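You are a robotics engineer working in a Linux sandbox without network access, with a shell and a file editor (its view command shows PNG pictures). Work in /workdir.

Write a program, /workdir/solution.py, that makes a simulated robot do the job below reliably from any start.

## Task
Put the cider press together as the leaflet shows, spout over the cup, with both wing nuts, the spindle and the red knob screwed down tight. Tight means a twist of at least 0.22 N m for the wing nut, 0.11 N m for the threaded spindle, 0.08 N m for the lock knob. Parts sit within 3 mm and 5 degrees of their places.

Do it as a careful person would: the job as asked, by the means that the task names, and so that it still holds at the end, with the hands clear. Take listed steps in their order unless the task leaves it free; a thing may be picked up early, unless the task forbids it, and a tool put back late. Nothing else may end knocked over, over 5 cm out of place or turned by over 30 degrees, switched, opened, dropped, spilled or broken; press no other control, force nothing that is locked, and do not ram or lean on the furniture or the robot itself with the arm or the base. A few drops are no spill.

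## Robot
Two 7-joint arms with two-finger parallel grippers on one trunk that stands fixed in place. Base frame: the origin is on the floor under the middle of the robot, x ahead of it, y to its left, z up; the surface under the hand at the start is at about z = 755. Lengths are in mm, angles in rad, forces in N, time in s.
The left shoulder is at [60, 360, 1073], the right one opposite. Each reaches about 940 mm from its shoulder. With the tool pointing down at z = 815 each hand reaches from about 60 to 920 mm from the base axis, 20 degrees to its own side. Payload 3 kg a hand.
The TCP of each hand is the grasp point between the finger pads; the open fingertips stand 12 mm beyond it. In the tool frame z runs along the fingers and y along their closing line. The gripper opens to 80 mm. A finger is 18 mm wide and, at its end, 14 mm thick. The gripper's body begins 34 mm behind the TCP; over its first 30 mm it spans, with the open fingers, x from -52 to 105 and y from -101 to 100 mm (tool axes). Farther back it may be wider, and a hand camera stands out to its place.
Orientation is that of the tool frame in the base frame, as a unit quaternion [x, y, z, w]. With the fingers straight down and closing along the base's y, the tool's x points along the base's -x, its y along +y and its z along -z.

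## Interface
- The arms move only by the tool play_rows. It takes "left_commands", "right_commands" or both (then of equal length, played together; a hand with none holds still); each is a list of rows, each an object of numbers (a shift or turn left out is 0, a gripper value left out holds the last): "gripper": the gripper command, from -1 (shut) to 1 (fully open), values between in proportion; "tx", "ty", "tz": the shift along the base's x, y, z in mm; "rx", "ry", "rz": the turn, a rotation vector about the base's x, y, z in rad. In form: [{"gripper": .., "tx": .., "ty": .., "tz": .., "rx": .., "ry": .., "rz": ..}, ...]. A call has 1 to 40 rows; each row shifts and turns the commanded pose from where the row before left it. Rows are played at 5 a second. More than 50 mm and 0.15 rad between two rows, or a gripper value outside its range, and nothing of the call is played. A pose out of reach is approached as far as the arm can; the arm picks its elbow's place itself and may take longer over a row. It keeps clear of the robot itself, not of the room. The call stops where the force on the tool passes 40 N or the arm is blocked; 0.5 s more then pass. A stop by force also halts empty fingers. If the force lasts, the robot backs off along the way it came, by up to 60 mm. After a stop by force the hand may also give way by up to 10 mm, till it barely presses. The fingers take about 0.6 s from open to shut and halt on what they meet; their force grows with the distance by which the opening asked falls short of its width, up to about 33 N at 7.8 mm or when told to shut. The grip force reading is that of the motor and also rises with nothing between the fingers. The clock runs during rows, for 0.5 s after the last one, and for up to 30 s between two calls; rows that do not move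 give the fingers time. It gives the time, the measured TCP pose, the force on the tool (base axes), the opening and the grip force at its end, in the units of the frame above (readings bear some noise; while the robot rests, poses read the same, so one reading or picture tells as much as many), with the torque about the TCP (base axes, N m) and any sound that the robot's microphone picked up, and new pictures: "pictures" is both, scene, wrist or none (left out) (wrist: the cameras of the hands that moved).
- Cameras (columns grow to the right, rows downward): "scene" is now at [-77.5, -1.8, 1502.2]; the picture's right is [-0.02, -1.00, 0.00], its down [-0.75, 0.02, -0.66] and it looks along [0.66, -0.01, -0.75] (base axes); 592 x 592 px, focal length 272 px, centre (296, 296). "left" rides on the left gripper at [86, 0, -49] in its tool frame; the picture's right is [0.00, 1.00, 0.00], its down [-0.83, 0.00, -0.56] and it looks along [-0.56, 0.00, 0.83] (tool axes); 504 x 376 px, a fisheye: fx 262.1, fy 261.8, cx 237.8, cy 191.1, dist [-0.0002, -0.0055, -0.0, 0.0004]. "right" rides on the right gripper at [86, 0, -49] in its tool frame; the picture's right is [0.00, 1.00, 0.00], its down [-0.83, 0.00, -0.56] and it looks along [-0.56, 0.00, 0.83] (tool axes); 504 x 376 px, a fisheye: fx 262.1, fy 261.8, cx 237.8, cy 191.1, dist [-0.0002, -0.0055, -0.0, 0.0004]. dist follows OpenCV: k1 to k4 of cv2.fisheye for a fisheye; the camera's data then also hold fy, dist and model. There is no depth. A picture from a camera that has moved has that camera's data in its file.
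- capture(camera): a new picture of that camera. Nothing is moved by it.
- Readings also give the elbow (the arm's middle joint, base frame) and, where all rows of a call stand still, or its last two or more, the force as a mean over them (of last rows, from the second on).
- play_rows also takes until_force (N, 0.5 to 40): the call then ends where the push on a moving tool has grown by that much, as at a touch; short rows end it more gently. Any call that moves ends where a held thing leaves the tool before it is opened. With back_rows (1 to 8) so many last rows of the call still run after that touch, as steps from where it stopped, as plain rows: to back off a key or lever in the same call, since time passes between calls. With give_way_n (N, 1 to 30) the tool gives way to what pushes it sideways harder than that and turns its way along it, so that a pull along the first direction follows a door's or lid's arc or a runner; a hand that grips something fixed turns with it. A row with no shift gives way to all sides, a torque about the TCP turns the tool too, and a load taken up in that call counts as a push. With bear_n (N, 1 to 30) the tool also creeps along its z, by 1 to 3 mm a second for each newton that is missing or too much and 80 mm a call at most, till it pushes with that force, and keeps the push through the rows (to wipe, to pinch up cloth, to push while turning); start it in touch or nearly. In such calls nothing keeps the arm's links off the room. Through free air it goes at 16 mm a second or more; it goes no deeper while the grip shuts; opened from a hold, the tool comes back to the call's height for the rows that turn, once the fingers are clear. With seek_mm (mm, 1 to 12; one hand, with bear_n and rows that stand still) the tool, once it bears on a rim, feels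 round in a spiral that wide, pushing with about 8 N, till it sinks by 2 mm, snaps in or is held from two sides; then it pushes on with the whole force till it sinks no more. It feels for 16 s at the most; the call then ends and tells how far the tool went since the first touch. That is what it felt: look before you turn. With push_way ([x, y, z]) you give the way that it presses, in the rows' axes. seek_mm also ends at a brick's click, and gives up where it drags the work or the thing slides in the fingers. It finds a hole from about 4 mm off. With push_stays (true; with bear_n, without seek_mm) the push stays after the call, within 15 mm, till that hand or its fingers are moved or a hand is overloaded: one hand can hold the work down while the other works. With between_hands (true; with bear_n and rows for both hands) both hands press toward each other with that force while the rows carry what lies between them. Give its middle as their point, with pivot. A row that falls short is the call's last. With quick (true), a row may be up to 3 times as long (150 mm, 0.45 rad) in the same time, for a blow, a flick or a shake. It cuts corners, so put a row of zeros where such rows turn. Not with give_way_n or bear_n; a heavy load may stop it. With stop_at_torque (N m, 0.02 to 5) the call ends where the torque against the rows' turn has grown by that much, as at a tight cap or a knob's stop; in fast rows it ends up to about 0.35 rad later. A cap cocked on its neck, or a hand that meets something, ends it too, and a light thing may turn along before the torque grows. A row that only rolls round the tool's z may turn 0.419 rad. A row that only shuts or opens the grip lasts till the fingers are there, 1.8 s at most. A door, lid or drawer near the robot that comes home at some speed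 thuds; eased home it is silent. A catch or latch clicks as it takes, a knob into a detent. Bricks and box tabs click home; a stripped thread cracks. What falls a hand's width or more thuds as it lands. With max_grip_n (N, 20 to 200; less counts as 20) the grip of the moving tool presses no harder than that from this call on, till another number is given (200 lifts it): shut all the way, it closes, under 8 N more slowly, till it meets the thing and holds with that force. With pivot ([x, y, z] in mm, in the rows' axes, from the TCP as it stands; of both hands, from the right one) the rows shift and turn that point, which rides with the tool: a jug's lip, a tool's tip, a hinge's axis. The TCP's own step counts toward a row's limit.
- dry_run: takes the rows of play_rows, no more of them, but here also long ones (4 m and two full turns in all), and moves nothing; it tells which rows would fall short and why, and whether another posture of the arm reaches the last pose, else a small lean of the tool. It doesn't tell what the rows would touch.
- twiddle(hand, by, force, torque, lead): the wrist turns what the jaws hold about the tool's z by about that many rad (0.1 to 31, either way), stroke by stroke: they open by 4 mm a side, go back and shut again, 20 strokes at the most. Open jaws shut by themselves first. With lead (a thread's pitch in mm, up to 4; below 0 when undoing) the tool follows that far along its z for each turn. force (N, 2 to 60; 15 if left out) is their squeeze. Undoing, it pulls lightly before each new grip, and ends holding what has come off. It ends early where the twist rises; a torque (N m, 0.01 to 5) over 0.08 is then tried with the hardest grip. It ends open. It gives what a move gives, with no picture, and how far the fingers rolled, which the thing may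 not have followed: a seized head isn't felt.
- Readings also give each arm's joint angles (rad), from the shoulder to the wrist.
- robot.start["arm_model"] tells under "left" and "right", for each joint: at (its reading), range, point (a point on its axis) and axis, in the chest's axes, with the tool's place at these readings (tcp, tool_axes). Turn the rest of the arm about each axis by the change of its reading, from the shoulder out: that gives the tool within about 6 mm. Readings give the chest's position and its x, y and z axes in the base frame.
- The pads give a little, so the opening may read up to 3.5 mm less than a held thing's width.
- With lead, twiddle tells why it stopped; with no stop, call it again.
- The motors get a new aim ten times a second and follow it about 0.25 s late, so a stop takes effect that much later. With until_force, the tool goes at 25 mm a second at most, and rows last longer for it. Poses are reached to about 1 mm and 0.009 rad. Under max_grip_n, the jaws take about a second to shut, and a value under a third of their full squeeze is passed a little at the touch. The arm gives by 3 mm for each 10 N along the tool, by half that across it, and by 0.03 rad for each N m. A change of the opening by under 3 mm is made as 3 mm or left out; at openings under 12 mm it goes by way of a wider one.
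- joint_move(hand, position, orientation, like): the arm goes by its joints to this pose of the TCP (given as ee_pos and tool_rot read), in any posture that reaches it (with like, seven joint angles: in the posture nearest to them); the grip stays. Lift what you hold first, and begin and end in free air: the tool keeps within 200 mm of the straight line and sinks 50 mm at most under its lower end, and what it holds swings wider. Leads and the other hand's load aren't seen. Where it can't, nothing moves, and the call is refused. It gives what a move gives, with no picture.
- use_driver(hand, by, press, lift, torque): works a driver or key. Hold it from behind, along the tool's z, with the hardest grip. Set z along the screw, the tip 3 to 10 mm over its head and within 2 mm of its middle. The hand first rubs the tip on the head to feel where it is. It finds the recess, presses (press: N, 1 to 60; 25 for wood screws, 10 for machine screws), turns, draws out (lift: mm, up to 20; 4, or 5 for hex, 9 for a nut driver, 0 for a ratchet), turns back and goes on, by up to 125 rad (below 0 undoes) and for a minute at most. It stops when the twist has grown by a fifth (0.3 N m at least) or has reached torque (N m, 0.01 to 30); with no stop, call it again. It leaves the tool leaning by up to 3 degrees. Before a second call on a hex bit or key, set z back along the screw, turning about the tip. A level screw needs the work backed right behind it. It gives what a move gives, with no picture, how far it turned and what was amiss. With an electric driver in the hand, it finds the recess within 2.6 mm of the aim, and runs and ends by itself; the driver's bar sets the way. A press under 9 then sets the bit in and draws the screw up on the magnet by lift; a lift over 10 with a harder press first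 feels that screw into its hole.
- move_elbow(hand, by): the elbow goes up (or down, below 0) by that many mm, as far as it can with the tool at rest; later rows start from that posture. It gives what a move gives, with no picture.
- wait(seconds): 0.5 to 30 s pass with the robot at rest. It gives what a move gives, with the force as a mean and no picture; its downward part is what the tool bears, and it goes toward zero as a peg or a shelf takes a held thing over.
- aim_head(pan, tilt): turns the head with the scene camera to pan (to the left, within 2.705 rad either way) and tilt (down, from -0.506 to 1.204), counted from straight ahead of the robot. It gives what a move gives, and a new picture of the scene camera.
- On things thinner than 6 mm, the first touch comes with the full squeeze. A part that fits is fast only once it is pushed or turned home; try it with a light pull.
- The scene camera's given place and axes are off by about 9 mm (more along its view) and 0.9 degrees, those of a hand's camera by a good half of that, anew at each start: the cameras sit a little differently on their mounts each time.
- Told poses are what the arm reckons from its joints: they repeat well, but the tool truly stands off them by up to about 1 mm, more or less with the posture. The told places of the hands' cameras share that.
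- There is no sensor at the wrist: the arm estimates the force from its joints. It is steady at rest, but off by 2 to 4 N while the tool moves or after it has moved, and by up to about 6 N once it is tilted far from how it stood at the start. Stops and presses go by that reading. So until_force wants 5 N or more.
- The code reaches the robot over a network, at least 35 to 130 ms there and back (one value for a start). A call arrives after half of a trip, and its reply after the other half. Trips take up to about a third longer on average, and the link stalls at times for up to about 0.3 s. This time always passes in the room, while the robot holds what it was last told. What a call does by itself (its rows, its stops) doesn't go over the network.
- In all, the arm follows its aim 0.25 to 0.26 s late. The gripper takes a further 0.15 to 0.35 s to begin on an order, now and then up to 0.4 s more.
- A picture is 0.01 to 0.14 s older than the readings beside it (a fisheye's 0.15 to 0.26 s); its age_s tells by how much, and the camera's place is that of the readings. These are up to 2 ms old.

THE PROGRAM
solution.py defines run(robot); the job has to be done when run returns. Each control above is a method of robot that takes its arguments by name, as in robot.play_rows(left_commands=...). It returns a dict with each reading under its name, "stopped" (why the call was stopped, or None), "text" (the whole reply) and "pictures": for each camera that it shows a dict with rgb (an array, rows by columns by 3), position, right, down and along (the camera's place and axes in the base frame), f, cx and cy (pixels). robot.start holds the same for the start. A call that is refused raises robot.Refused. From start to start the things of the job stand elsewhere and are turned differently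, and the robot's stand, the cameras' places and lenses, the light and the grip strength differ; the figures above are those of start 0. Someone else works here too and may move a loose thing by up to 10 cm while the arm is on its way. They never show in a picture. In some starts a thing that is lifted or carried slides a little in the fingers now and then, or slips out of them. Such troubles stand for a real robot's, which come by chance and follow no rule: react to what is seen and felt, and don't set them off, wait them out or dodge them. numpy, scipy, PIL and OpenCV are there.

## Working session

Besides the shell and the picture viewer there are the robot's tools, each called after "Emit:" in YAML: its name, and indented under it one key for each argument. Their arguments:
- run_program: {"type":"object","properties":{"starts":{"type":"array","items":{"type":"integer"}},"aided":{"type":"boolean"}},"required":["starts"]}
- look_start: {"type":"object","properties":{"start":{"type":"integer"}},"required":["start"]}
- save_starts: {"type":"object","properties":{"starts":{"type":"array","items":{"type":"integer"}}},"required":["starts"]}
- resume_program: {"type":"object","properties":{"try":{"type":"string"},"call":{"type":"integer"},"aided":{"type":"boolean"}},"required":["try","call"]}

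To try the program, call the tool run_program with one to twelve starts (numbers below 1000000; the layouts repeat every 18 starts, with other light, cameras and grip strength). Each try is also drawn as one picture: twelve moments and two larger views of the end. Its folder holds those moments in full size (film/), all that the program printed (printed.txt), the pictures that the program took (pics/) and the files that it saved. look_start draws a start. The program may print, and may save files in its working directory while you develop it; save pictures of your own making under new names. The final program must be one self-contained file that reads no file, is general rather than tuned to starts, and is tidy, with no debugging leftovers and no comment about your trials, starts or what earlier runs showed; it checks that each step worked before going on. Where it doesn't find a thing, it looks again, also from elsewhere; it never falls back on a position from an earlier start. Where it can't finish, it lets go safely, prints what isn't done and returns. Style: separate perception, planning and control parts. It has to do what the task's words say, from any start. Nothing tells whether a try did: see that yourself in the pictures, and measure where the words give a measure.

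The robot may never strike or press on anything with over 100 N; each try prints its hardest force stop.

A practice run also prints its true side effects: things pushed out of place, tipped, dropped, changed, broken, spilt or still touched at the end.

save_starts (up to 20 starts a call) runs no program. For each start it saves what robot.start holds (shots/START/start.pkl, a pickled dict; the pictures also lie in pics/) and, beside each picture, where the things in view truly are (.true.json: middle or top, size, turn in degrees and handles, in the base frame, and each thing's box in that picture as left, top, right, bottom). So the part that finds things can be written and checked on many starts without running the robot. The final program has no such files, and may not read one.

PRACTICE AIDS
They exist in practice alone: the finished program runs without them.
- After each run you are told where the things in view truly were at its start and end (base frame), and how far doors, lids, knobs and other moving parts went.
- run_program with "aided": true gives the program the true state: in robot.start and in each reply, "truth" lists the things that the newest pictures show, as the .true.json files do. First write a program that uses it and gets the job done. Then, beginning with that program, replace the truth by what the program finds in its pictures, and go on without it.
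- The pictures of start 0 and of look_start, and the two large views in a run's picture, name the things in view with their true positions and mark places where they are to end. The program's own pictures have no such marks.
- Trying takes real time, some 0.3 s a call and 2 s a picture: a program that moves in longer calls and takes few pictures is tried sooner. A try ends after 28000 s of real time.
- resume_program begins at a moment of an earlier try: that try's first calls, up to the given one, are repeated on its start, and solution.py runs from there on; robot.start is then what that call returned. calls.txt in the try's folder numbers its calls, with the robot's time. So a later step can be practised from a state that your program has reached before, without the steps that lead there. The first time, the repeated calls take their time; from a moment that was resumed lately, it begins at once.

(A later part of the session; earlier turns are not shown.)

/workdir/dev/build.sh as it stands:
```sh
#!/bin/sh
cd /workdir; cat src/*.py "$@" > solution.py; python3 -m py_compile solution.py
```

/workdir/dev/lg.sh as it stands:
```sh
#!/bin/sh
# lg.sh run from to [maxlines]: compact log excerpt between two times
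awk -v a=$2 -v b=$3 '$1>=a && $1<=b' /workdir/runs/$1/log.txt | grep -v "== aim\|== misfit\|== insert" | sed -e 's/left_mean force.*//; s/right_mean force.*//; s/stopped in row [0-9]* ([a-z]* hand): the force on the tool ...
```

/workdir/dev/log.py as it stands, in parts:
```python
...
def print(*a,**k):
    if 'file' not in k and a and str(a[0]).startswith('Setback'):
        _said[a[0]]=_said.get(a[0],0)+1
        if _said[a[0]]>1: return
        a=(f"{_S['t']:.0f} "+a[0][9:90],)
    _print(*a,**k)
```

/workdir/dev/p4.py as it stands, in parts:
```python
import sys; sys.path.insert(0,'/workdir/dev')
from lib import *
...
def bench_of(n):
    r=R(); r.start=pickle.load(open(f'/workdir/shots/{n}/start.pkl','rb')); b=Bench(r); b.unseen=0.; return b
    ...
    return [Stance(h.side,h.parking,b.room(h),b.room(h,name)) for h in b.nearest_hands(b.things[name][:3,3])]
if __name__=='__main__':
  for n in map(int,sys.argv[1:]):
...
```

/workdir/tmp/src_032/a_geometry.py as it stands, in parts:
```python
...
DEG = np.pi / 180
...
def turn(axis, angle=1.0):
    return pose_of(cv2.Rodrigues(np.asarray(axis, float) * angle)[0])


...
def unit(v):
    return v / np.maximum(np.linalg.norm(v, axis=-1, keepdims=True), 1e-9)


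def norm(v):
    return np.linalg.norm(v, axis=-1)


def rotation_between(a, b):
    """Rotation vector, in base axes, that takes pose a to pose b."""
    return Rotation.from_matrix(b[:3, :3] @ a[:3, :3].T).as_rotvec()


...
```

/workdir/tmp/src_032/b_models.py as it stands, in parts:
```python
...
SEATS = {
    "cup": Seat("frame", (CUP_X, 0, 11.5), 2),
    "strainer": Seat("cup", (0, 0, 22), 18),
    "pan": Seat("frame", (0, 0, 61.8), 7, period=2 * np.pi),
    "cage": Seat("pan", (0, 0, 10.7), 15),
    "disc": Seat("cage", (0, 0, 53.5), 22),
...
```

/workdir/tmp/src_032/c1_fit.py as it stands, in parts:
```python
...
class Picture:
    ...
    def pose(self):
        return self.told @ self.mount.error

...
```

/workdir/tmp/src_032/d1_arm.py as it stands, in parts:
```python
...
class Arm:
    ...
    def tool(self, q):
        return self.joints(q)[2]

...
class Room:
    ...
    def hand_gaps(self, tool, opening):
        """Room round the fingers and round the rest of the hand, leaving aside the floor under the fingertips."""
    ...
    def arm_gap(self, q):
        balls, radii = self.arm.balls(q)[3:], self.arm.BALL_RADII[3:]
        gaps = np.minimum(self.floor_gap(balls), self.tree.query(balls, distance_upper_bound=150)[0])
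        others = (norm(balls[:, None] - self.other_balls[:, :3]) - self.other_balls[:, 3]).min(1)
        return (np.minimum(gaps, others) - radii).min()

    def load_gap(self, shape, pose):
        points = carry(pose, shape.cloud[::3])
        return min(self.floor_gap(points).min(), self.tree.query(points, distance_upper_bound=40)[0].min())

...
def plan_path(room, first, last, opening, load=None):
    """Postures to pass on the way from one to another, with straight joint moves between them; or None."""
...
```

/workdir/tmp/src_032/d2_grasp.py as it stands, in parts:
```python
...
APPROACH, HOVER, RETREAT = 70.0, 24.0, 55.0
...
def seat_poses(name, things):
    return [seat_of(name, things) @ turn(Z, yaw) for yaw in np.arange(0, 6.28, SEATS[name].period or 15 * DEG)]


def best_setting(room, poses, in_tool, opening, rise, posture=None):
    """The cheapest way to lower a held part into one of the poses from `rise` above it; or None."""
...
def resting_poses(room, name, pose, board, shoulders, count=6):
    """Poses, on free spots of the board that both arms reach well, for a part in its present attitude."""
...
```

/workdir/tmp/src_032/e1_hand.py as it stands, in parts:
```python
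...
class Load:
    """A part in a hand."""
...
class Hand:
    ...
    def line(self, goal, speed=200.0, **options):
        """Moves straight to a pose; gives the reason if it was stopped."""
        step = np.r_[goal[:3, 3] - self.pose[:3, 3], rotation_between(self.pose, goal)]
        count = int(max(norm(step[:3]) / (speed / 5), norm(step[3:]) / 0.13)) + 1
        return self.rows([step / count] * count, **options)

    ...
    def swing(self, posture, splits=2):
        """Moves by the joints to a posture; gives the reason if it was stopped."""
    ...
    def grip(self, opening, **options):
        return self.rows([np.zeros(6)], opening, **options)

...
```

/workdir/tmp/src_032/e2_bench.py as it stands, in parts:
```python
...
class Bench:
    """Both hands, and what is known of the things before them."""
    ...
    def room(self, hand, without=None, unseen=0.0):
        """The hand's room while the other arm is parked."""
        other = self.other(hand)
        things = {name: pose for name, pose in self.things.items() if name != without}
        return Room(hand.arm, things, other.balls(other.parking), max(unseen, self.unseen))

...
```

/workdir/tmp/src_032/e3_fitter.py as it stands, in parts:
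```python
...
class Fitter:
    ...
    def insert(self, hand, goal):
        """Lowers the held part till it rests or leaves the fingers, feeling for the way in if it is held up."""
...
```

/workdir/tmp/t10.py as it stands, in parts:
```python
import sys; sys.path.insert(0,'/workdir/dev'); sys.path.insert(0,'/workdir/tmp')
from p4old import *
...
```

```bash
cd /workdir; cat dev/resume.py; cat > tmp/t11.py <<'E'
import sys; sys.path.insert(0,'/workdir/dev')
from p4 import *
def setup(run,call):
    n=int(run.split('start')[1])%18; b=bench_of(n); S=pickle.load(open(f'/workdir/runs/{run}/state_{call:04d}.pkl','rb'))
    b.things.update(S['things']); b.press[:]=S['press']
    for s,(e,w,o,l) in S['hands'].items(): b.hands[s].load=l and Load(**l); b.hands[s].offset=o
    return b
def report(room,q,o,load):
    t=room.arm.tool(q); return f"tcp{t[:3,3].round()} hand{np.round(room.hand_gaps(t,o))} arm{room.arm_gap(q):.0f} load{room.load_gap(load[0],t@load[1]) if load else 0:.0f}"
if __name__=='__main__':
  for run,call,side,q0,qs,o in (('032_start7',344,'left',[0.436,0.356,-0.019,2.232,0.009,0.552,1.044],[0.651,0.75,0.005,1.48,-0.38,1.522,-0.473],39),
      ('032_start0',551,'left',[0.684,-0.323,0.314,2.908,-0.028,0.401,-2.463],[0.337,0.222,0.377,2.321,0.134,1.548,0.208],39)):
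    b=setup(run,call); h=b.hands[side]; L=h.load; room=b.room(h); q0=np.array(q0); qs=np.array(qs)
    s=best_setting(room,seat_poses(L.name,b.things),L.held,L.opening,SEATS[L.name].lead_in+HOVER,q0)
    path=plan_path(room,q0,s.posture,o,L.body); print(run); 
    for q in [q0]+path: print('  ',q,report(room,q,o,L.body))
    print(' stop',qs,report(room,qs,o,L.body)); print(' frac',(qs-q0)/(path[0]-q0))
    for f in np.linspace(0,1,9): q=q0+f*(path[0]-q0); print('   ',f,report(room,q,o,L.body))
E
python3 tmp/t11.py
```

```text
# ---------------- dev resume
import glob,re
class _Shim:
    def __init__(s,robot,start): s.r=robot; s.start=start
    def __getattr__(s,k): return getattr(s.r,k)
def _resume(robot):
    t=robot.start['time_s']; best=None
    for f in glob.glob('/workdir/runs/*/state_*.pkl'):
        d=f.rsplit('/',1)[0]; n=int(f[-8:-4])
        if not any(d.endswith(r) for r in RESUME): continue
        l=[l.split() for l in open(d+'/calls.txt') if l.split()[0]==str(n)]
        if l and (best is None or abs(float(l[0][1])-t)<best[0]): best=(abs(float(l[0][1])-t),f,d)
    print('state',best[1][-32:],'%.1f'%best[0]); st=pickle.load(open(best[1],'rb')); _S['n']=int(best[1][-8:-4])+3; _S['t']=t
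    start=dict(pickle.load(open('/workdir/shots/%d/start.pkl'%(int(best[2].split('start')[1])%18),'rb')))
    start.update({k:v for k,v in robot.wait(seconds=.5).items() if k!='pictures'})
    start['pictures']={s:robot.capture(camera=s)['pictures'][s] for s in('left','right')}
    return _Shim(robot,start),st
def _survey(self):
    b=self.bench; b.things.update({k:pose_of(Rotation.from_matrix(v[:3,:3]).as_matrix(),v[:3,3]) for k,v in _ST['things'].items()}); b.press=_ST['press']; b.unseen=0.
    for s,(e,w,o,l) in _ST['hands'].items():
        h=b.hands[s]; h.mount.error,h.mount.white=e,w; h.load=l and Load(**l)
    for n in b.press[1:]:
        if not SEATS[n].pitch: b.things[n]=on_seat(n,b.things,True)
_adv=advance
def advance(fitter,name):
    p=fitter.bench.press
    if name in p[:-1] or (name in p and name in globals().get('DONE',())): return True
    return _adv(fitter,name)
_run2=run
def run(robot):
    global _ST
    if robot.start['time_s']>0: robot,_ST=_resume(robot); Scout.survey=_survey; globals()['bring_within_reach']=lambda f:None
    _run2(robot)
032_start7
   [ 0.44  0.36 -0.02  2.23  0.01  0.55  1.04] tcp[561. 138. 850.] hand[60. 38.] arm75 load71
   [ 1.16  0.62 -0.22  1.71 -1.75  1.23 -0.76] tcp[ 600. -143. 1024.] hand[60. 60.] arm161 load243
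   [ 1.02  0.75 -0.25  1.5  -1.79  1.08 -0.8 ] tcp[ 697. -121. 1025.] hand[32. 29.] arm41 load24
 stop [ 0.65  0.75  0.01  1.48 -0.38  1.52 -0.47] tcp[575.  58. 869.] hand[ 51. -18.] arm17 load85
 frac [ 0.3   1.48 -0.12  1.43  0.22  1.42  0.84]
    0.0 tcp[561. 138. 850.] hand[60. 38.] arm75 load71
    0.125 tcp[558. 113. 849.] hand[60. 32.] arm75 load71
    0.25 tcp[560.  92. 852.] hand[60. 45.] arm80 load74
    0.375 tcp[568.  71. 861.] hand[59. 47.] arm71 load81
    0.5 tcp[580.  46. 877.] hand[50. 27.] arm71 load95
    0.625 tcp[594.  14. 901.] hand[31. 26.] arm78 load39
    0.75 tcp[606. -28. 934.] hand[50. 39.] arm96 load39
    0.875 tcp[610. -81. 976.] hand[60. 60.] arm177 load193
    1.0 tcp[ 600. -143. 1024.] hand[60. 60.] arm161 load243
032_start0
   [ 0.68 -0.32  0.31  2.91 -0.03  0.4  -2.46] tcp[276.  62. 921.] hand[60. 60.] arm200 load141
   [ 0.01 -0.38  0.02  2.87  1.76  1.71  0.66] tcp[ 377.  136. 1115.] hand[60. 60.] arm273 load334
   [0.08 0.12 0.08 2.6  1.83 1.68 0.42] tcp[ 451.   85. 1025.] hand[32. 19.] arm33 load24
 stop [0.34 0.22 0.38 2.32 0.13 1.55 0.21] tcp[278. 120. 909.] hand[60. -9.] arm10 load123
 frac [  0.51 -10.46  -0.22  17.75   0.09   0.87   0.86]
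    0.0 tcp[276.  62. 921.] hand[60. 60.] arm200 load141
    0.125 tcp[286. 107. 909.] hand[60. 53.] arm97 load128
    0.25 tcp[279. 137. 903.] hand[60. 37.] arm89 load124
    0.375 tcp[266. 147. 907.] hand[60. 59.] arm95 load129
    0.5 tcp[259. 140. 923.] hand[60. 60.] arm179 load143
    0.625 tcp[267. 125. 954.] hand[60. 60.] arm190 load172
    0.75 tcp[292. 112. 997.] hand[60. 60.] arm210 load214
    0.875 tcp[ 331.  113. 1053.] hand[60. 60.] arm238 load269
    1.0 tcp[ 377.  136. 1115.] hand[60. 60.] arm273 load334
```

```bash
cd /workdir; grep -n "== seat nut\|== lay" runs/032_start16/log.txt | head; sh dev/lg.sh 032_start16 540 553 8 210 | sed 's/stops so far.*N//'; cat > tmp/t12.py <<'E'
import sys; sys.path.insert(0,'/workdir/tmp'); sys.path.insert(0,'/workdir/dev')
from t11 import *
def show(room,q0,path,qs,o,L):
    for q in [q0]+path: t=room.arm.tool(q); print('  ',q,'z',t[:3,2],'x',t[:3,0],report(room,q,o,L.body))
    t=room.arm.tool(qs); print(' stop',qs,'z',t[:3,2],'x',t[:3,0],report(room,qs,o,L.body))
for run,call,side,q0,qs,o in (('032_start7',344,'left',[0.436,0.356,-0.019,2.232,0.009,0.552,1.044],[0.651,0.75,0.005,1.48,-0.38,1.522,-0.473],39),
      ('032_start0',551,'left',[0.684,-0.323,0.314,2.908,-0.028,0.401,-2.463],[0.337,0.222,0.377,2.321,0.134,1.548,0.208],39),
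      ('032_start16',371,'right',[0.49,0.194,-0.002,2.168,0.101,0.682,0.145],[0.593,0.611,0.019,1.637,-0.147,1.094,-0.707],39.4)):
    b=setup(run,call); h=b.hands[side]; L=h.load; room=b.room(h); q0=np.array(q0); qs=np.array(qs)
    s=best_setting(room,seat_poses(L.name,b.things),L.held,L.opening,SEATS[L.name].lead_in+HOVER,q0)
    path=plan_path(room,q0,s.posture,o,L.body); print(run); show(room,q0,path,qs,o,L)
E
python3 tmp/t12.py
```

```text
416: 549.9 == lay_down nut 1 (call 371)
426: 561.5 == lay_down nut 1 (call 378)
450: 597.0 == seat nut 1 (call 405)
590: 792.5 == lay_down nut 2 (call 535)
615: 832.7 == seat nut 2 (call 563)
 540.2 [131] track nut 1 p[87] [679.7 -207.9 775.] y147.0 t90.0 c1.9 e0.64 s1.0 err[1.7 0.1 0.] tilt90
 541.3 #363 play r [11.1 16.3 -34.6] -> [672. -218.9 809.] F[-2.7 -0.9 -3.2] Tz-0.06 o51.0 
 542.4 [132] track nut 1 p[88] [679.8 -208.2 775.] y147.5 t90.0 c1.8 e0.58 s1.1 err[1.8 -0.2 0.] tilt90
 544.8 #366 play r [7.9 13.1 -29.1] until_force -> [679.5 -206. 782.] F[-0.7 -1.8 -2.8] Tz0.21 o51.0  TOUCH
 545.6 #367 play r [0. 0. 0.7] -> [679.5 -206.2 782.] F[-0.6 -1.8 -2.9] Tz0.2 o51.0 
 547.3 #368 play r -> [678.9 -207. 782.3] F[0.2 -1.7 -2.8] Tz0.19 o39.4 
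 548.8 #369 play r [0. 0. 73.] -> [678.9 -206.5 854.8] F[-2.2 0. -2.2] Tz-0.05 o39.4 
 549.9 [133] held nut 1 p[89] [679.9 -207.6 847.5] y147.2 t91.6 c0.7 e0.71 s1.1 err[0.9 -0.6 0.5] tilt90Traceback (most recent call last):
  File "/workdir/tmp/t12.py", line 9, in <module>
    b=setup(run,call); h=b.hands[side]; L=h.load; room=b.room(h); q0=np.array(q0); qs=np.array(qs)
      ^^^^^
NameError: name 'setup' is not defined
```

```bash
cd /workdir; sed '/^if __name__/,$d' tmp/t11.py > dev/st.py; sed -i 's/from t11 import/from st import/' tmp/t12.py; python3 - <<'E'
s=open('tmp/t12.py').read()
s=s.replace("""    s=best_setting(room,seat""","""    if '16' in run:
        s=best_setting(room,resting_poses(room,L.name,L.lay,b.things['board'],[x.arm.shoulder for x in b.hands.values()]),L.held,L.opening,HOVER,q0)
    else: s=best_setting(room,seat""")
open('tmp/t12.py','w').write(s)
E
python3 tmp/t12.py;  sh dev/lg.sh 032_start16 558 572 12 210 | sed 's/stops so far.*N//'
```

```text
032_start7
   [ 0.44  0.36 -0.02  2.23  0.01  0.55  1.04] z [ 0.  0. -1.] x [-0.81 -0.59 -0.  ] tcp[561. 138. 850.] hand[60. 38.] arm75 load71
   [ 1.16  0.62 -0.22  1.71 -1.75  1.23 -0.76] z [0.97 0.22 0.02] x [-0.02 -0.    1.  ] tcp[ 600. -143. 1024.] hand[60. 60.] arm161 load243
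   [ 1.02  0.75 -0.25  1.5  -1.79  1.08 -0.8 ] z [0.97 0.22 0.02] x [-0.02 -0.    1.  ] tcp[ 697. -121. 1025.] hand[32. 29.] arm41 load24
 stop [ 0.65  0.75  0.01  1.48 -0.38  1.52 -0.47] z [-0.2   0.61 -0.76] x [-0.23  0.73  0.64] tcp[575.  58. 869.] hand[ 51. -18.] arm17 load85
032_start0
   [ 0.68 -0.32  0.31  2.91 -0.03  0.4  -2.46] z [ 0.17 -0.06 -0.98] x [ 0.93 -0.32  0.18] tcp[276.  62. 921.] hand[60. 60.] arm200 load141
   [ 0.01 -0.38  0.02  2.87  1.76  1.71  0.66] z [ 0.03 -0.98  0.22] x [0.   0.22 0.98] tcp[ 377.  136. 1115.] hand[60. 60.] arm273 load334
   [0.08 0.12 0.08 2.6  1.83 1.68 0.42] z [ 0.03 -0.98  0.22] x [0.   0.22 0.98] tcp[ 451.   85. 1025.] hand[32. 19.] arm33 load24
 stop [0.34 0.22 0.38 2.32 0.13 1.55 0.21] z [-0.72  0.38 -0.58] x [-0.52  0.25  0.82] tcp[278. 120. 909.] hand[60. -9.] arm10 load123
032_start16
   [ 0.49  0.19 -0.    2.17  0.1   0.68  0.14] z [ 0.06  0.1  -0.99] x [-0.96 -0.26 -0.08] tcp[568. -83. 955.] hand[60. 60.] arm235 load174
   [ 0.67  0.16 -0.05  2.21 -0.33  0.74 -0.54] z [ 0.18 -0.15 -0.97] x [-0.18 -0.98  0.11] tcp[528. -54. 955.] hand[60. 60.] arm241 load181
   [ 0.83  0.82 -0.09  1.59 -0.74  0.75 -1.24] z [ 0.44 -0.29 -0.85] x [ 0.71 -0.46  0.53] tcp[616.  80. 806.] hand[40. 44.] arm72 load24
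 stop [ 0.59  0.61  0.02  1.64 -0.15  1.09 -0.71] z [-0.09 -0.21 -0.97] x [-0.16 -0.96  0.22] tcp[600.  -7. 889.] hand[27. -2.] arm53 load107
 558.5 #375 play r [0. 0. 22.] -> [600.9 -7.4 910.6] F[-0.5 -0.9 -1.4] Tz0.08 o39.4 
 559.5 #376 play r [0. 0. 22.] -> [600.8 -7.6 932.8] F[-1.8 -0.6 -1.4] Tz0.09 o39.4 
 560.5 #377 play r [0. 0. 22.] -> [601.2 -7.2 954.7] F[-1.9 -0.7 -2.1] Tz0.19 o39.4 
 561.5 #378 play r [0. 0. 22.] -> [601. -7.6 977.3] F[0.1 -0.9 -1.3] Tz-0.13 o39.4 
 561.5 == lay_down nut 1 (call 378)
 563.2 #379 join r -> [550.1 -23.5 955.2] F[-1.3 -1.2 0.] Tz0.24 o39.4 Q[0.696, 0.311, 0.0, 1.969, -0.475, 0.981, -0.944] 
 564.8 #380 join r -> [614.3 80.4 806.8] F[-2.2 -1.1 -1.2] Tz0.02 o39.4 Q[0.806, 0.819, -0.061, 1.592, -0.771, 0.752, -1.222] 
 566.8 #381 play r [0.2 0.1 -34.6] until_force -> [614.5 80.5 782.2] F[-2.6 -0.1 -1.7] Tz0.13 o39.2  TOUCH
 567.9 #382 play r -> [614.5 80.4 782.1] F[-2.4 -0.3 -2.1] Tz0.14 o51.3 
 569.1 #383 play r [-24.4 15.8 46.7] -> [590.1 95.8 828.5] F[-1. -0.6 -2.1] Tz0.04 o51.3 
 569.1 == fetch nut 1 (call 383)
 570.8 #384 join r -> [520.4 37.9 865.6] F[-1.4 -1.5 -0.9] Tz0.14 o51.3 Q[0.859, 0.469, -0.052, 2.021, -0.846, 0.731, -1.089] 
```

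```bash
cd /workdir; cat >> tmp/t12.py <<'E'
    arm=room.arm; ts=arm.tool(qs)
    for tgt in path:
        fs=np.linspace(0,1,101); T=arm.tool(q0+fs[:,None]*(tgt-q0)); d=norm(T[:,:3,3]-ts[:3,3]); a=np.array([norm(rotation_between(t,ts)) for t in T])/DEG
        r=rotation_between(T[0],T[-1]); sl=[norm(rotation_between(turn(unit(r),f*norm(r))@T[0],ts))/DEG for f in fs]
        print('   pos f',fs[d.argmin()],'%.0f mm'%d.min(),'angle there %.0f'%a[d.argmin()],'| ori f',fs[a.argmin()],'%.0f deg'%a.min(),'| slerp f',fs[np.argmin(sl)],'%.0f'%min(sl), 'rot there',rotation_between(T[d.argmin()],ts)/DEG)
E
python3 tmp/t12.py | grep "032\|pos f"
```

```text
032_start7
   pos f 0.45 1 mm angle there 41 | ori f 0.49 40 deg | slerp f 1.0 104 rot there [10.92 39.19 -2.57]
   pos f 0.33 43 mm angle there 56 | ori f 0.5 43 deg | slerp f 1.0 104 rot there [ 18.27  43.88 -29.55]
032_start0
   pos f 0.17 7 mm angle there 126 | ori f 0.54 63 deg | slerp f 1.0 125 rot there [ 69.99   2.17 104.42]
   pos f 0.2 21 mm angle there 121 | ori f 0.56 64 deg | slerp f 1.0 125 rot there [73.17  2.11 95.93]
032_start16
   pos f 0.36 104 mm angle there 45 | ori f 0.98 16 deg | slerp f 0.97 16 rot there [-11.74  13.89  40.63]
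   pos f 0.48 2 mm angle there 16 | ori f 0.49 16 deg | slerp f 0.49 12 rot there [-4.14 15.73  0.73]
```

```bash
cd /workdir; cat > tmp/t13.py <<'E'
import sys,re; sys.path.insert(0,'/workdir/dev')
from st import *
rows=[]
for d in sorted(glob.glob('/workdir/runs/032_*')):
    b=bench_of(int(d.split('start')[1])); prev=None
    for l in open(d+'/log.txt'):
        m=re.match(r'\s*([\d.]+)\s+#(\d+) join (\w).*Q(\[.*?\])(.*)',l)
        if m:
            cur=(float(m[1]),int(m[2]),m[3],np.array(eval(m[4])))
            if prev and prev[1]==cur[1]-1 and prev[2]==cur[2] and 'stopped' not in m[5] and last_was_join:
                arm=b.hands['left' if m[3]=='l' else 'right'].arm; q0,q1=prev[3],cur[3]
                T=arm.tool(q0+np.linspace(0,1,41)[:,None]*(q1-q0)); P=T[:,:3,3]
                rows.append((d[-7:],cur[1],cur[0]-prev[0],q0,q1,norm(np.diff(P,axis=0)).sum(),norm(np.diff(P,axis=0)).max()*40,sum(norm(rotation_between(a,c)) for a,c in zip(T,T[1:]))))
            prev=cur
        last_was_join=bool(m)
pickle.dump(rows,open('/workdir/tmp/jm.pkl','wb')); print(len(rows))
dt=np.array([r[2] for r in rows]); dq=np.array([abs(r[4]-r[3]) for r in rows]); L=np.array([r[5] for r in rows]); Lm=np.array([r[6] for r in rows]); A=np.array([r[7] for r in rows])
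import matplotlib; matplotlib.use('Agg'); import matplotlib.pyplot as plt
f,ax=plt.subplots(1,3,figsize=(15,5)); ax[0].scatter(dq.max(1),dt,c=L,s=8); ax[1].scatter(Lm,dt,c=dq.max(1),s=8); ax[2].scatter(A,dt,c=L,s=8); plt.savefig('/workdir/tmp/a.png',dpi=70)
E
python3 tmp/t13.py
```

```text
506Traceback (most recent call last):
  File "/workdir/tmp/t13.py", line 18, in <module>
    import matplotlib; matplotlib.use('Agg'); import matplotlib.pyplot as plt
    ^^^^^^^^^^^^^^^^^
ModuleNotFoundError: No module named 'matplotlib'
```

```bash
cd /workdir; cat > tmp/t14.py <<'E'
import pickle,numpy as np,cv2
from scipy.optimize import least_squares
np.set_printoptions(precision=2,suppress=True,linewidth=200)
rows=pickle.load(open('/workdir/tmp/jm.pkl','rb'))
dt=np.array([r[2] for r in rows]); dq=np.array([abs(r[4]-r[3]) for r in rows]); L=np.array([r[5] for r in rows]); Lm=np.array([r[6] for r in rows]); A=np.array([r[7] for r in rows])
im=np.full((500,1500,3),255,np.uint8)
for k,(x,s) in enumerate(((dq.max(1),110),(Lm,.4),(A,110))):
    for a,b in zip(x,dt): cv2.circle(im,(int(k*500+a*s),int(499-b*55)),2,(200,0,0),-1)
    cv2.line(im,(k*500,0),(k*500,500),(0,0,0))
for t in range(9): cv2.putText(im,str(t),(2,499-t*55),0,.4,(0,0,0))
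cv2.imwrite('/workdir/tmp/a.png',im)
E
python3 tmp/t14.py
```

```text
(no output)
```

View /workdir/tmp/a.png

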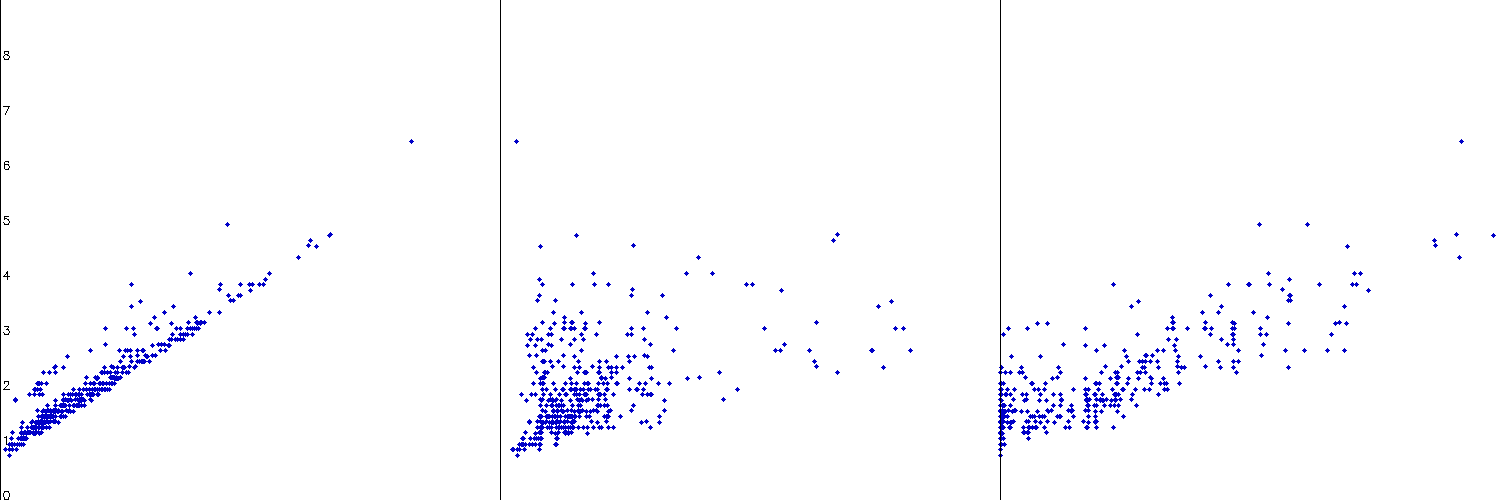

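```bash
cd /workdir; cat >> tmp/t14.py <<'E'
res=dt-(0.8+1.31*dq.max(1))
for k in np.argsort(-res)[:34]:
    r=rows[k]; print(r[0],r[1],'%.1f'%res[k],r[3],r[4]-r[3],'%.0f'%r[5])
E
python3 tmp/t14.py
```

```text
_start8 529 1.5 [ 0.74  0.03 -0.36  2.38 -1.16  0.56  0.59] [-0.14  0.16  0.29 -0.31 -1.16  0.32 -1.2 ] 210
start16 421 1.5 [ 1.47  1.14 -1.21  1.06 -0.65  1.04  1.69] [-1.77 -1.78  1.07  1.46  0.57  0.22 -2.07] 981
_start3 542 1.1 [ 0.82  0.56  0.02  1.57 -0.28  1.14 -1.03] [-1.12 -1.19 -0.16  0.95  0.19  0.13  0.64] 760
start12 243 1.1 [ 0.7   0.63  0.09  1.73 -0.05  0.7  -0.43] [-0.99 -1.28 -0.23  0.79 -0.03  0.56  0.05] 808
start12 289 1.0 [ 0.03 -0.25 -0.03  2.03 -0.07  1.36  0.07] [ 0.32  0.95  0.09 -0.88  0.03 -0.08  0.43] 418
_start3 563 1.0 [ 0.85  0.26 -0.39  1.92 -0.77  0.94  0.51] [ 0.06  0.23 -0.03 -0.08 -1.73 -0.01 -0.81] 179
_start4 120 1.0 [ 0.88  0.48 -0.33  1.49  0.16  1.18  1.67] [-0.61  0.23  0.25 -0.12 -0.1  -0.12 -0.44] 314
_start4 397 1.0 [ 0.57  0.41  0.04  2.11 -0.11  0.53 -0.09] [ 0.02  0.33 -0.01 -0.4  -0.01  0.07  0.  ] 108
_start4 266 0.9 [ 0.48  0.28  0.16  2.01 -0.1   0.86 -1.18] [ 0.07  0.5  -0.07 -0.39 -0.04 -0.11  0.02] 178
_start0 202 0.9 [ 0.21 -0.51  0.04  2.45 -0.21  1.31 -0.62] [-0.51 -0.13 -0.18  0.06  0.12 -0.05  0.24] 225
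start16 245 0.9 [ 0.32  0.7  -0.02  0.93  0.01  1.51 -0.25] [-0.26  0.02 -0.02  0.43  0.02 -0.45  0.27] 277
_start8 189 0.9 [ 0.52  0.35  0.14  1.67 -0.07  1.12 -0.63] [-0.33  0.19 -0.15  0.06 -0.06  0.12  0.34] 352
start14 616 0.8 [ 0.24  0.31 -0.02  1.69 -0.11  1.31 -0.77] [-0.16 -0.14 -0.06  0.58 -0.09 -0.26  0.38] 247
start14 635 0.8 [ 0.05  0.21  0.13  1.87 -0.02  1.07 -2.6 ] [ 0.29  0.28 -0.01 -0.5  -0.03  0.22  0.45] 193
_start0 119 0.8 [ 0.53  0.18  0.22  1.91 -0.05  1.07 -1.15] [ 0.01  0.23 -0.01  0.13 -0.07 -0.35  0.05] 160
start14 112 0.8 [ 0.31  0.36  0.08  1.65 -0.02  1.13 -0.71] [ 0.29  0.32  0.01 -0.51 -0.05  0.19  0.26] 215
start15 171 0.8 [ 0.44  0.25  0.15  1.81 -0.04  1.08 -0.71] [-0.35  0.06 -0.18  0.28 -0.14  0.02  0.36] 377
start14 131 0.8 [ 0.54  0.34  0.14  1.69 -0.06  1.11 -0.48] [-0.25  0.36 -0.21 -0.32 -0.18  0.25 -0.26] 348
_start0 131 0.8 [ 0.5   0.18  0.25  1.9  -0.06  1.07 -1.15] [-0.29 -0.1  -0.35  0.39 -0.11  0.05  0.83] 404
start15 263 0.8 [-0.33  0.63  0.25  1.71  1.38  1.59  0.83] [ 0.14 -0.01  0.04  0.03  0.1  -0.14 -0.02] 100
start17 64 0.8 [ 0.31 -0.03  0.07  2.45 -0.57  0.74 -1.28] [-0.01  0.15 -0.01  0.01 -0.13 -0.12  0.14] 64
_start3 412 0.8 [0.19 0.16 0.03 2.17 0.44 0.98 0.98] [-0.14 -0.04  0.27  0.07 -0.49 -0.19 -3.74] 21
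start12 120 0.8 [ 0.3   0.59  0.02  1.11 -0.21  1.47 -1.02] [-0.16  0.07 -0.08  0.35 -0.18 -0.38 -0.25] 252
start16 193 0.8 [ 0.52  0.23 -0.01  2.1  -0.41  0.74 -0.24] [ 0.18  0.43 -0.03 -0.4  -0.33 -0.03 -1.15] 169
_start5 149 0.8 [ 0.22  0.58 -0.13  1.31  0.07  1.26  1.18] [ 0.32 -0.04 -0.04  0.07  0.03 -0.03  0.26] 201
_start7 454 0.8 [ 0.09  0.35  0.31  1.62 -0.14  1.   -2.98] [ 0.01 -0.07 -0.16  0.32  0.09 -0.08  0.13] 154
_start6 1030 0.8 [ 0.44  0.16  0.06  1.94 -0.02  1.05  1.03] [ 0.01  0.34 -0.   -0.31 -0.02 -0.03  0.01] 115
_start5 162 0.7 [ 0.53  0.53 -0.17  1.22  0.09  1.39  1.46] [-0.5   0.39  0.12 -0.2  -0.05 -0.19 -0.96] 363
start12 107 0.7 [ 0.17  0.42  0.06  1.55 -0.03  1.17 -0.88] [ 0.27  0.17  0.03 -0.26  0.    0.05  0.27] 214
_start0 118 0.7 [ 0.22 -0.09  0.16  2.24  0.03  0.99 -1.57] [ 0.31  0.27  0.06 -0.34 -0.07  0.08  0.43] 213
_start6 982 0.7 [ 0.35  0.69  0.09  1.15 -0.22  1.2  -2.39] [-0.06 -0.14  0.08  0.36  0.12 -0.12 -0.27] 98
_start4 421 0.7 [ 0.84  0.44 -0.22  1.67 -0.86  1.08  0.25] [-0.04  0.16  0.01  0.07 -1.21 -0.05 -0.88] 95
start12 108 0.7 [ 0.44  0.59  0.09  1.29 -0.02  1.22 -0.61] [-0.    0.17  0.    0.15 -0.02 -0.31  0.01] 163
_start5 150 0.7 [ 0.54  0.54 -0.17  1.38  0.1   1.22  1.44] [-0.01  0.17  0.02  0.14  0.03 -0.31 -0.02] 161
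```

```bash
cd /workdir; cat > tmp/x1.py <<'E'

def run(robot):
    np.set_printoptions(precision=2,suppress=True,linewidth=200)
    b=Bench(robot); h=b.hands['left']
    q0=np.array([0.436,0.356,-0.019,2.232,0.009,0.552,1.044]); q1=np.array([1.16,0.62,-0.22,1.71,-1.75,1.23,-0.76])
    r=b.hands['right']; r.swing(r.parking)
    h.grip(39)
    for q in (q0,q1):
        s=h.swing(q); R=b.link.readings; print(R['time_s'],s,h.posture,h.pose[:3,3],R['text'][-200:])
E
sh dev/build.sh tmp/x1.py
```

```text
(no output)
```

Emit:
run_program:
  starts: [7]
  aided: true

```text
start 7: the program ran to its end; ended at 9 s after 4 calls; force stops 0; side effects: none; picture: runs/033_start7/film.png
truly, at the start (base frame, mm): enamel juice cup middle [580.0, 145.0, 787.0], turned -90.0 degrees; cup strainer middle [513.0, 240.0, 769.0], turned -12.0 degrees; spouted pan middle [712.0, 190.0, 786.0], turned -90.0 degrees; slatted cage middle [752.0, 335.0, 804.0], turned 163.0 degrees; pressing disc middle [604.0, 347.0, 786.0], turned -128.0 degrees; cross beam middle [770.0, -290.0, 790.0], turned -90.0 degrees; hand wheel middle [670.0, -335.0, 785.0], turned -90.0 degrees; wing nut middle [496.0, -112.0, 763.0], turned -13.0 degrees; wing nut middle [543.0, -185.0, 775.0], turned -172.0 degrees; threaded spindle middle [590.0, -212.0, 778.0], turned 112.0 degrees; lock knob middle [510.0, -253.0, 770.0], turned 44.0 degrees; press frame middle [668.0, -20.0, 877.0], turned -90.0 degrees; cider making board middle [665.0, -20.0, 793.0], turned -90.0 degrees
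truly, at the end (base frame, mm): enamel juice cup middle [580.0, 145.0, 787.0], turned -90.0 degrees; cup strainer middle [513.0, 240.0, 769.0], turned -12.0 degrees; spouted pan middle [712.0, 190.0, 786.0], turned -90.0 degrees; slatted cage middle [752.0, 335.0, 804.0], turned 163.0 degrees; pressing disc middle [604.0, 347.0, 786.0], turned -128.0 degrees; cross beam middle [770.0, -290.0, 790.0], turned -90.0 degrees; hand wheel middle [670.0, -335.0, 785.0], turned -90.0 degrees; wing nut middle [496.0, -112.0, 763.0], turned -13.0 degrees; wing nut middle [543.0, -185.0, 775.0], turned -172.0 degrees; threaded spindle middle [590.0, -212.0, 778.0], turned 112.0 degrees; lock knob middle [510.0, -253.0, 770.0], turned 44.0 degrees; press frame middle [668.0, -20.0, 877.0], turned -90.0 degrees; cider making board middle [665.0, -20.0, 793.0], turned -90.0 degrees
6.2 None [ 0.43  0.36 -0.02  2.23  0.01  0.55  1.05] [561.64 138.73 849.87] 89, 1.264, -0.38]
right_elbow: [-60.1, -334.9, 1376.0]
chest position: [-0.0, -0.2, 1072.8]
chest axes: [[1.0, -0.0001, -0.0001], [0.0001, 1.0, 0.0], [0.0001, 0.0, 1.0]]
head pan, tilt: [0.089, 0.845]
9.3 None [ 1.15  0.62 -0.21  1.71 -1.76  1.24 -0.76] [ 601.84 -141.07 1024.27] 89, 1.264, -0.38]
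right_elbow: [-60.1, -334.9, 1376.0]
chest position: [-0.1, -0.2, 1072.8]
chest axes: [[1.0, -0.0001, 0.0], [0.0001, 1.0, 0.0001], [0.0, -0.0001, 1.0]]
head pan, tilt: [0.089, 0.845]
```

```bash
cd /workdir; ls runs/033_start7/film; python3 - <<'E'
import cv2,glob,numpy as np
fs=sorted(glob.glob('/workdir/runs/033_start7/film/*'))
ims=[cv2.imread(f) for f in fs if f.endswith('png') or f.endswith('jpg')]; print([i.shape for i in ims][:2])
sel=[cv2.resize(i,(400,int(400*i.shape[0]/i.shape[1]))) for i in ims[7:11]]
cv2.imwrite('/workdir/tmp/a.png',np.hstack(sel))
E
```

```text
00_0s.png
01_0s.png
02_0s.png
03_6s.png
04_6s.png
05_6s.png
06_6s.png
07_6s.png
08_6s.png
09_9s.png
10_9s.png
11_9s.png
[(400, 640, 3), (400, 640, 3)]
```

View /workdir/tmp/a.png

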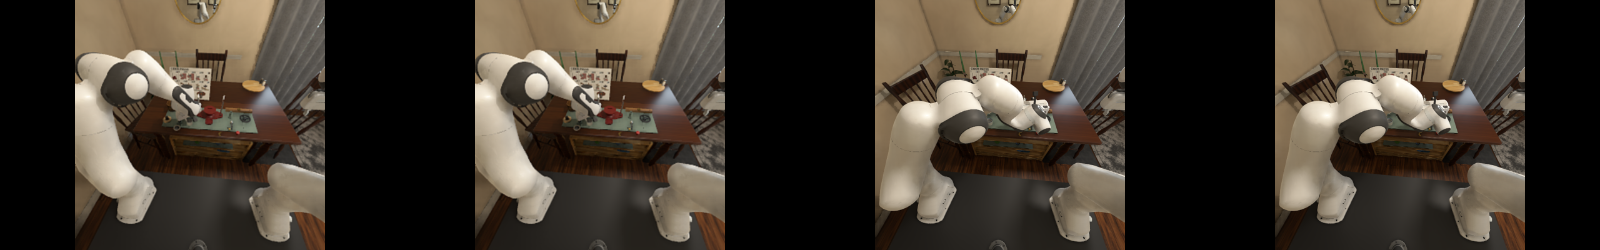

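```bash
cd /workdir; cat > tmp/t15.py <<'E'
import sys,re; sys.path.insert(0,'/workdir/dev')
from st import *
rows=pickle.load(open('/workdir/tmp/jm.pkl','rb'))
ctx={}
for d in sorted(glob.glob('/workdir/runs/032_*')):
    cur=''
    for l in open(d+'/log.txt'):
        m=re.search(r'== (fetch|seat|screw|lay_down|recover|drag) ?(.*)\(',l)
        if m: cur=m[1]+' '+m[2]
        m=re.match(r'\s*([\d.]+)\s+#(\d+) join',l)
        if m: ctx[d[-7:],int(m[2])]=cur
for r in rows:
    dq=r[4]-r[3]; res=r[2]-(0.8+1.31*abs(dq).max()); c=ctx[r[0],r[1]]
    if c[:3] in('sea','lay') and abs(dq[4:6]).max()>0.5 and r[5]<600: print(r[0],r[1],c,'%.1f'%res,r[3],dq,'%.0f'%r[5])
E
python3 tmp/t15.py
```

```text
_start0 150 seat cage  0.1 [ 0.47 -0.23  0.24  1.99  0.06  1.37 -1.16] [ 0.11  0.48 -0.07  0.09 -0.12 -0.56  0.09] 270
_start0 261 lay_down nut 1  0.3 [ 0.4  -0.96  0.33  2.91  0.25  1.14 -0.63] [-0.09  1.13 -0.04 -0.11 -0.81 -0.97  0.65] 289
_start0 288 seat nut 1  0.1 [ 0.72 -0.2   0.3   2.39 -0.58  1.24 -0.03] [ 0.39  0.58 -0.17 -0.31 -1.13  0.29 -0.66] 205
_start0 524 lay_down nut 2  0.0 [ 0.48 -0.67  0.21  2.85  0.85  0.72  1.85] [ 0.04  0.39 -0.04  0.09  0.6  -0.28 -0.75] 164
_start0 525 lay_down nut 2  -0.0 [ 0.52 -0.27  0.17  2.94  1.45  0.43  1.11] [ 0.06  0.45  0.04 -0.26  0.56 -0.08 -0.53] 101
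_start0 816 lay_down knob  0.1 [ 0.29 -0.15 -0.05  2.95 -1.38  0.14 -1.35] [ 0.39 -0.28  0.16 -0.04  0.87  0.38 -0.39] 157
start12 266 seat nut 1  -0.0 [-0.09  0.01  0.39  2.38  0.    0.75 -3.07] [ 0.46  0.02 -0.23 -0.36 -0.81  0.3   0.92] 191
start12 267 seat nut 1  0.0 [ 0.36  0.03  0.16  2.02 -0.8   1.04 -2.15] [ 0.56  0.73 -0.44 -0.56 -1.   -0.05  1.34] 290
start12 405 seat nut 2  0.1 [-0.07  0.11  0.25  2.05  0.67  1.24 -1.45] [-0.19  0.67  0.14 -0.57  0.65  0.16 -0.74] 195
start12 519 seat spindle  0.6 [ 0.83  0.15 -0.33  2.1  -0.85  0.56  0.  ] [-0.29  0.34  0.28 -0.49 -0.56 -0.25 -1.5 ] 161
start14 255 seat nut 1  -0.0 [-0.07  0.49  0.09  1.96  0.7   1.12 -1.26] [-0.31  0.13  0.11 -0.24  0.68  0.53 -1.07] 185
start14 466 lay_down spindle  -0.0 [-0.02  0.41  0.1   1.54  0.24  1.62  0.56] [ 0.75 -0.11 -0.05  0.41 -0.61 -0.54 -1.41] 325
start14 493 seat spindle  -0.0 [ 0.21 -0.15  0.23  2.32  0.32  0.95 -1.56] [ 0.48  0.59 -0.24 -0.63 -2.   -0.24  0.47] 310
start15 82 seat strainer  0.2 [ 0.3   0.09  0.2   2.28 -0.41  0.69 -0.49] [ 0.38  0.46 -0.22 -0.39 -0.52 -0.08 -0.82] 181
start15 378 seat nut 2  0.1 [ 0.51  0.03  0.15  2.11 -0.29  0.98 -1.44] [ 0.4   0.65 -0.29 -0.66 -1.05  0.13  0.34] 229
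start15 509 seat spindle  0.4 [ 0.17 -0.2   0.11  2.43  0.18  0.71 -0.53] [ 0.35  0.51 -0.07 -0.55 -2.   -0.07 -0.48] 264
start16 373 lay_down nut 1  0.6 [0.18 0.33 0.   2.22 1.07 0.43 1.36] [ 0.31 -0.13 -0.   -0.05 -0.97  0.25 -1.22] 195
start17 195 seat cage  0.2 [ 0.25 -0.1   0.23  1.87  0.02  1.37 -0.83] [ 0.15  0.46 -0.13  0.05 -0.07 -0.51  0.06] 268
start17 344 seat nut 1  0.2 [ 0.48  0.02  0.1   2.19 -0.8   1.08  0.03] [ 0.36  0.43 -0.16 -0.23 -1.19  0.13 -0.68] 208
start17 446 seat nut 2  0.0 [ 0.62  0.04  0.14  2.15 -0.78  1.03 -1.44] [ 0.5   0.75 -0.38 -0.73 -0.9   0.13  0.55] 280
start17 589 seat spindle  0.1 [ 0.15  0.1   0.37  2.49 -1.03  0.69 -1.79] [ 0.49 -0.15 -0.25 -0.02 -1.08  0.43  1.19] 223
_start3 322 seat nut 1  0.1 [ 0.55  0.1   0.01  2.12 -1.02  0.9  -0.63] [ 0.34  0.59 -0.28 -0.54 -1.14 -0.01  0.04] 250
_start3 432 seat nut 2  0.7 [ 1.03  0.41 -0.54  2.   -0.78  0.89  0.71] [ 0.31  0.18 -0.1  -0.18 -1.41  0.28 -1.15] 288
_start3 536 lay_down spindle  0.1 [ 0.82  0.17 -0.57  2.25  0.5   0.66  1.83] [-0.03  0.5   0.59 -0.62 -0.81  0.31 -2.81] 323
_start3 562 seat spindle  0.6 [ 0.88  0.24 -0.56  2.18  0.59  0.63  1.88] [-0.03  0.02  0.18 -0.26 -1.36  0.31 -1.37] 113
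_start3 563 seat spindle  1.0 [ 0.85  0.26 -0.39  1.92 -0.77  0.94  0.51] [ 0.06  0.23 -0.03 -0.08 -1.73 -0.01 -0.81] 179
_start3 628 seat spindle  0.3 [ 0.37 -0.02  0.04  2.33 -0.81  0.38 -0.7 ] [ 0.03  0.43  0.01 -0.61 -1.25  0.01 -0.24] 182
_start4 291 seat nut 1  0.4 [ 1.07  0.5  -0.55  1.51  0.28  1.21  1.74] [-1.43  0.08  0.89 -0.13  1.07  0.42 -0.54] 366
_start4 421 seat nut 2  0.7 [ 0.84  0.44 -0.22  1.67 -0.86  1.08  0.25] [-0.04  0.16  0.01  0.07 -1.21 -0.05 -0.88] 95
_start4 531 seat spindle  0.2 [-0.48 -0.07  0.6   2.31  0.1   0.6  -3.29] [ 0.65  0.02 -0.49  0.03 -1.33  0.12  1.39] 37
_start4 532 seat spindle  0.1 [ 0.17 -0.05  0.12  2.34 -1.23  0.72 -1.9 ] [ 0.55  0.44 -0.42 -0.35 -1.28  0.3   1.57] 219
_start5 281 seat nut 1  0.0 [0.14 0.15 0.11 2.02 0.78 1.16 0.79] [-0.28  0.63  0.3  -0.51  0.73  0.08  0.08] 198
_start5 384 seat nut 2  0.1 [ 0.57  0.32 -0.1   1.66 -0.73  0.96 -0.54] [ 0.38  0.59 -0.26 -0.43 -1.12 -0.18 -0.27] 285
_start5 489 seat spindle  0.1 [ 0.33  0.25 -0.01  2.14 -0.01  0.51  0.04] [ 0.14 -0.13  0.04 -0.18 -0.84  0.21 -0.65] 178
_start5 490 seat spindle  0.1 [ 0.47  0.12  0.02  1.96 -0.85  0.72 -0.6 ] [ 0.23  0.43 -0.15 -0.4  -1.12 -0.07 -0.26] 178
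_start6 327 seat nut 1  -0.1 [ 0.34  0.15  0.18  2.2  -0.04  0.79 -1.59] [ 0.4   0.2  -0.31 -0.42 -0.82  0.05  0.26] 176
_start6 328 seat nut 1  0.2 [ 0.73  0.35 -0.13  1.79 -0.86  0.84 -1.33] [ 0.29  0.77 -0.31 -0.89 -0.72 -0.05  0.33] 286
_start6 588 lay_down spindle  0.2 [ 0.19  0.27  0.21  2.09 -0.91  1.14 -0.2 ] [ 0.27  0.05  0.03  0.2  -1.07 -0.66 -0.58] 315
_start6 614 seat spindle  0.2 [ 0.4   0.53  0.29  1.01 -0.13  1.66 -2.63] [-0.1  -0.22 -0.22  0.87 -2.18 -1.09  1.95] 333
_start7 145 seat strainer  -0.1 [ 0.46  0.3   0.17  2.05 -0.36  0.62 -1.45] [ 0.23  0.27 -0.18 -0.2  -0.51  0.08  0.24] 92
_start7 352 seat nut 1  0.0 [ 0.93  0.69 -0.05  1.33 -1.05  1.58 -0.7 ] [ 0.08  0.06 -0.19  0.17 -0.75 -0.5  -0.1 ] 112
_start7 393 seat nut 1  0.3 [-0.33  0.64  0.61  1.53 -0.44  1.32 -3.34] [ 0.73 -0.17 -0.47 -0.04 -0.67  0.12  1.03] 195
_start7 420 seat nut 1  -0.0 [ 0.17  0.63  0.05  1.47 -0.04  1.04 -1.01] [ 0.42 -0.37 -0.12  0.45 -0.99 -0.07  0.11] 154
_start7 421 seat nut 1  0.0 [ 0.59  0.26 -0.07  1.92 -1.03  0.97 -0.9 ] [ 0.35  0.39 -0.13 -0.3  -1.04 -0.04  0.24] 260
_start8 278 seat nut 1  0.0 [ 0.1   0.04 -0.06  2.12  0.64  1.29  0.43] [-0.34  0.55  0.31 -0.36  0.82  0.22  0.38] 168
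_start8 404 seat nut 2  0.1 [0.17 0.24 0.18 1.72 0.67 1.37 0.64] [-0.24  0.45  0.16 -0.08  0.86 -0.03  0.2 ] 155
_start8 529 seat spindle  1.5 [ 0.74  0.03 -0.36  2.38 -1.16  0.56  0.59] [-0.14  0.16  0.29 -0.31 -1.16  0.32 -1.2 ] 210
```

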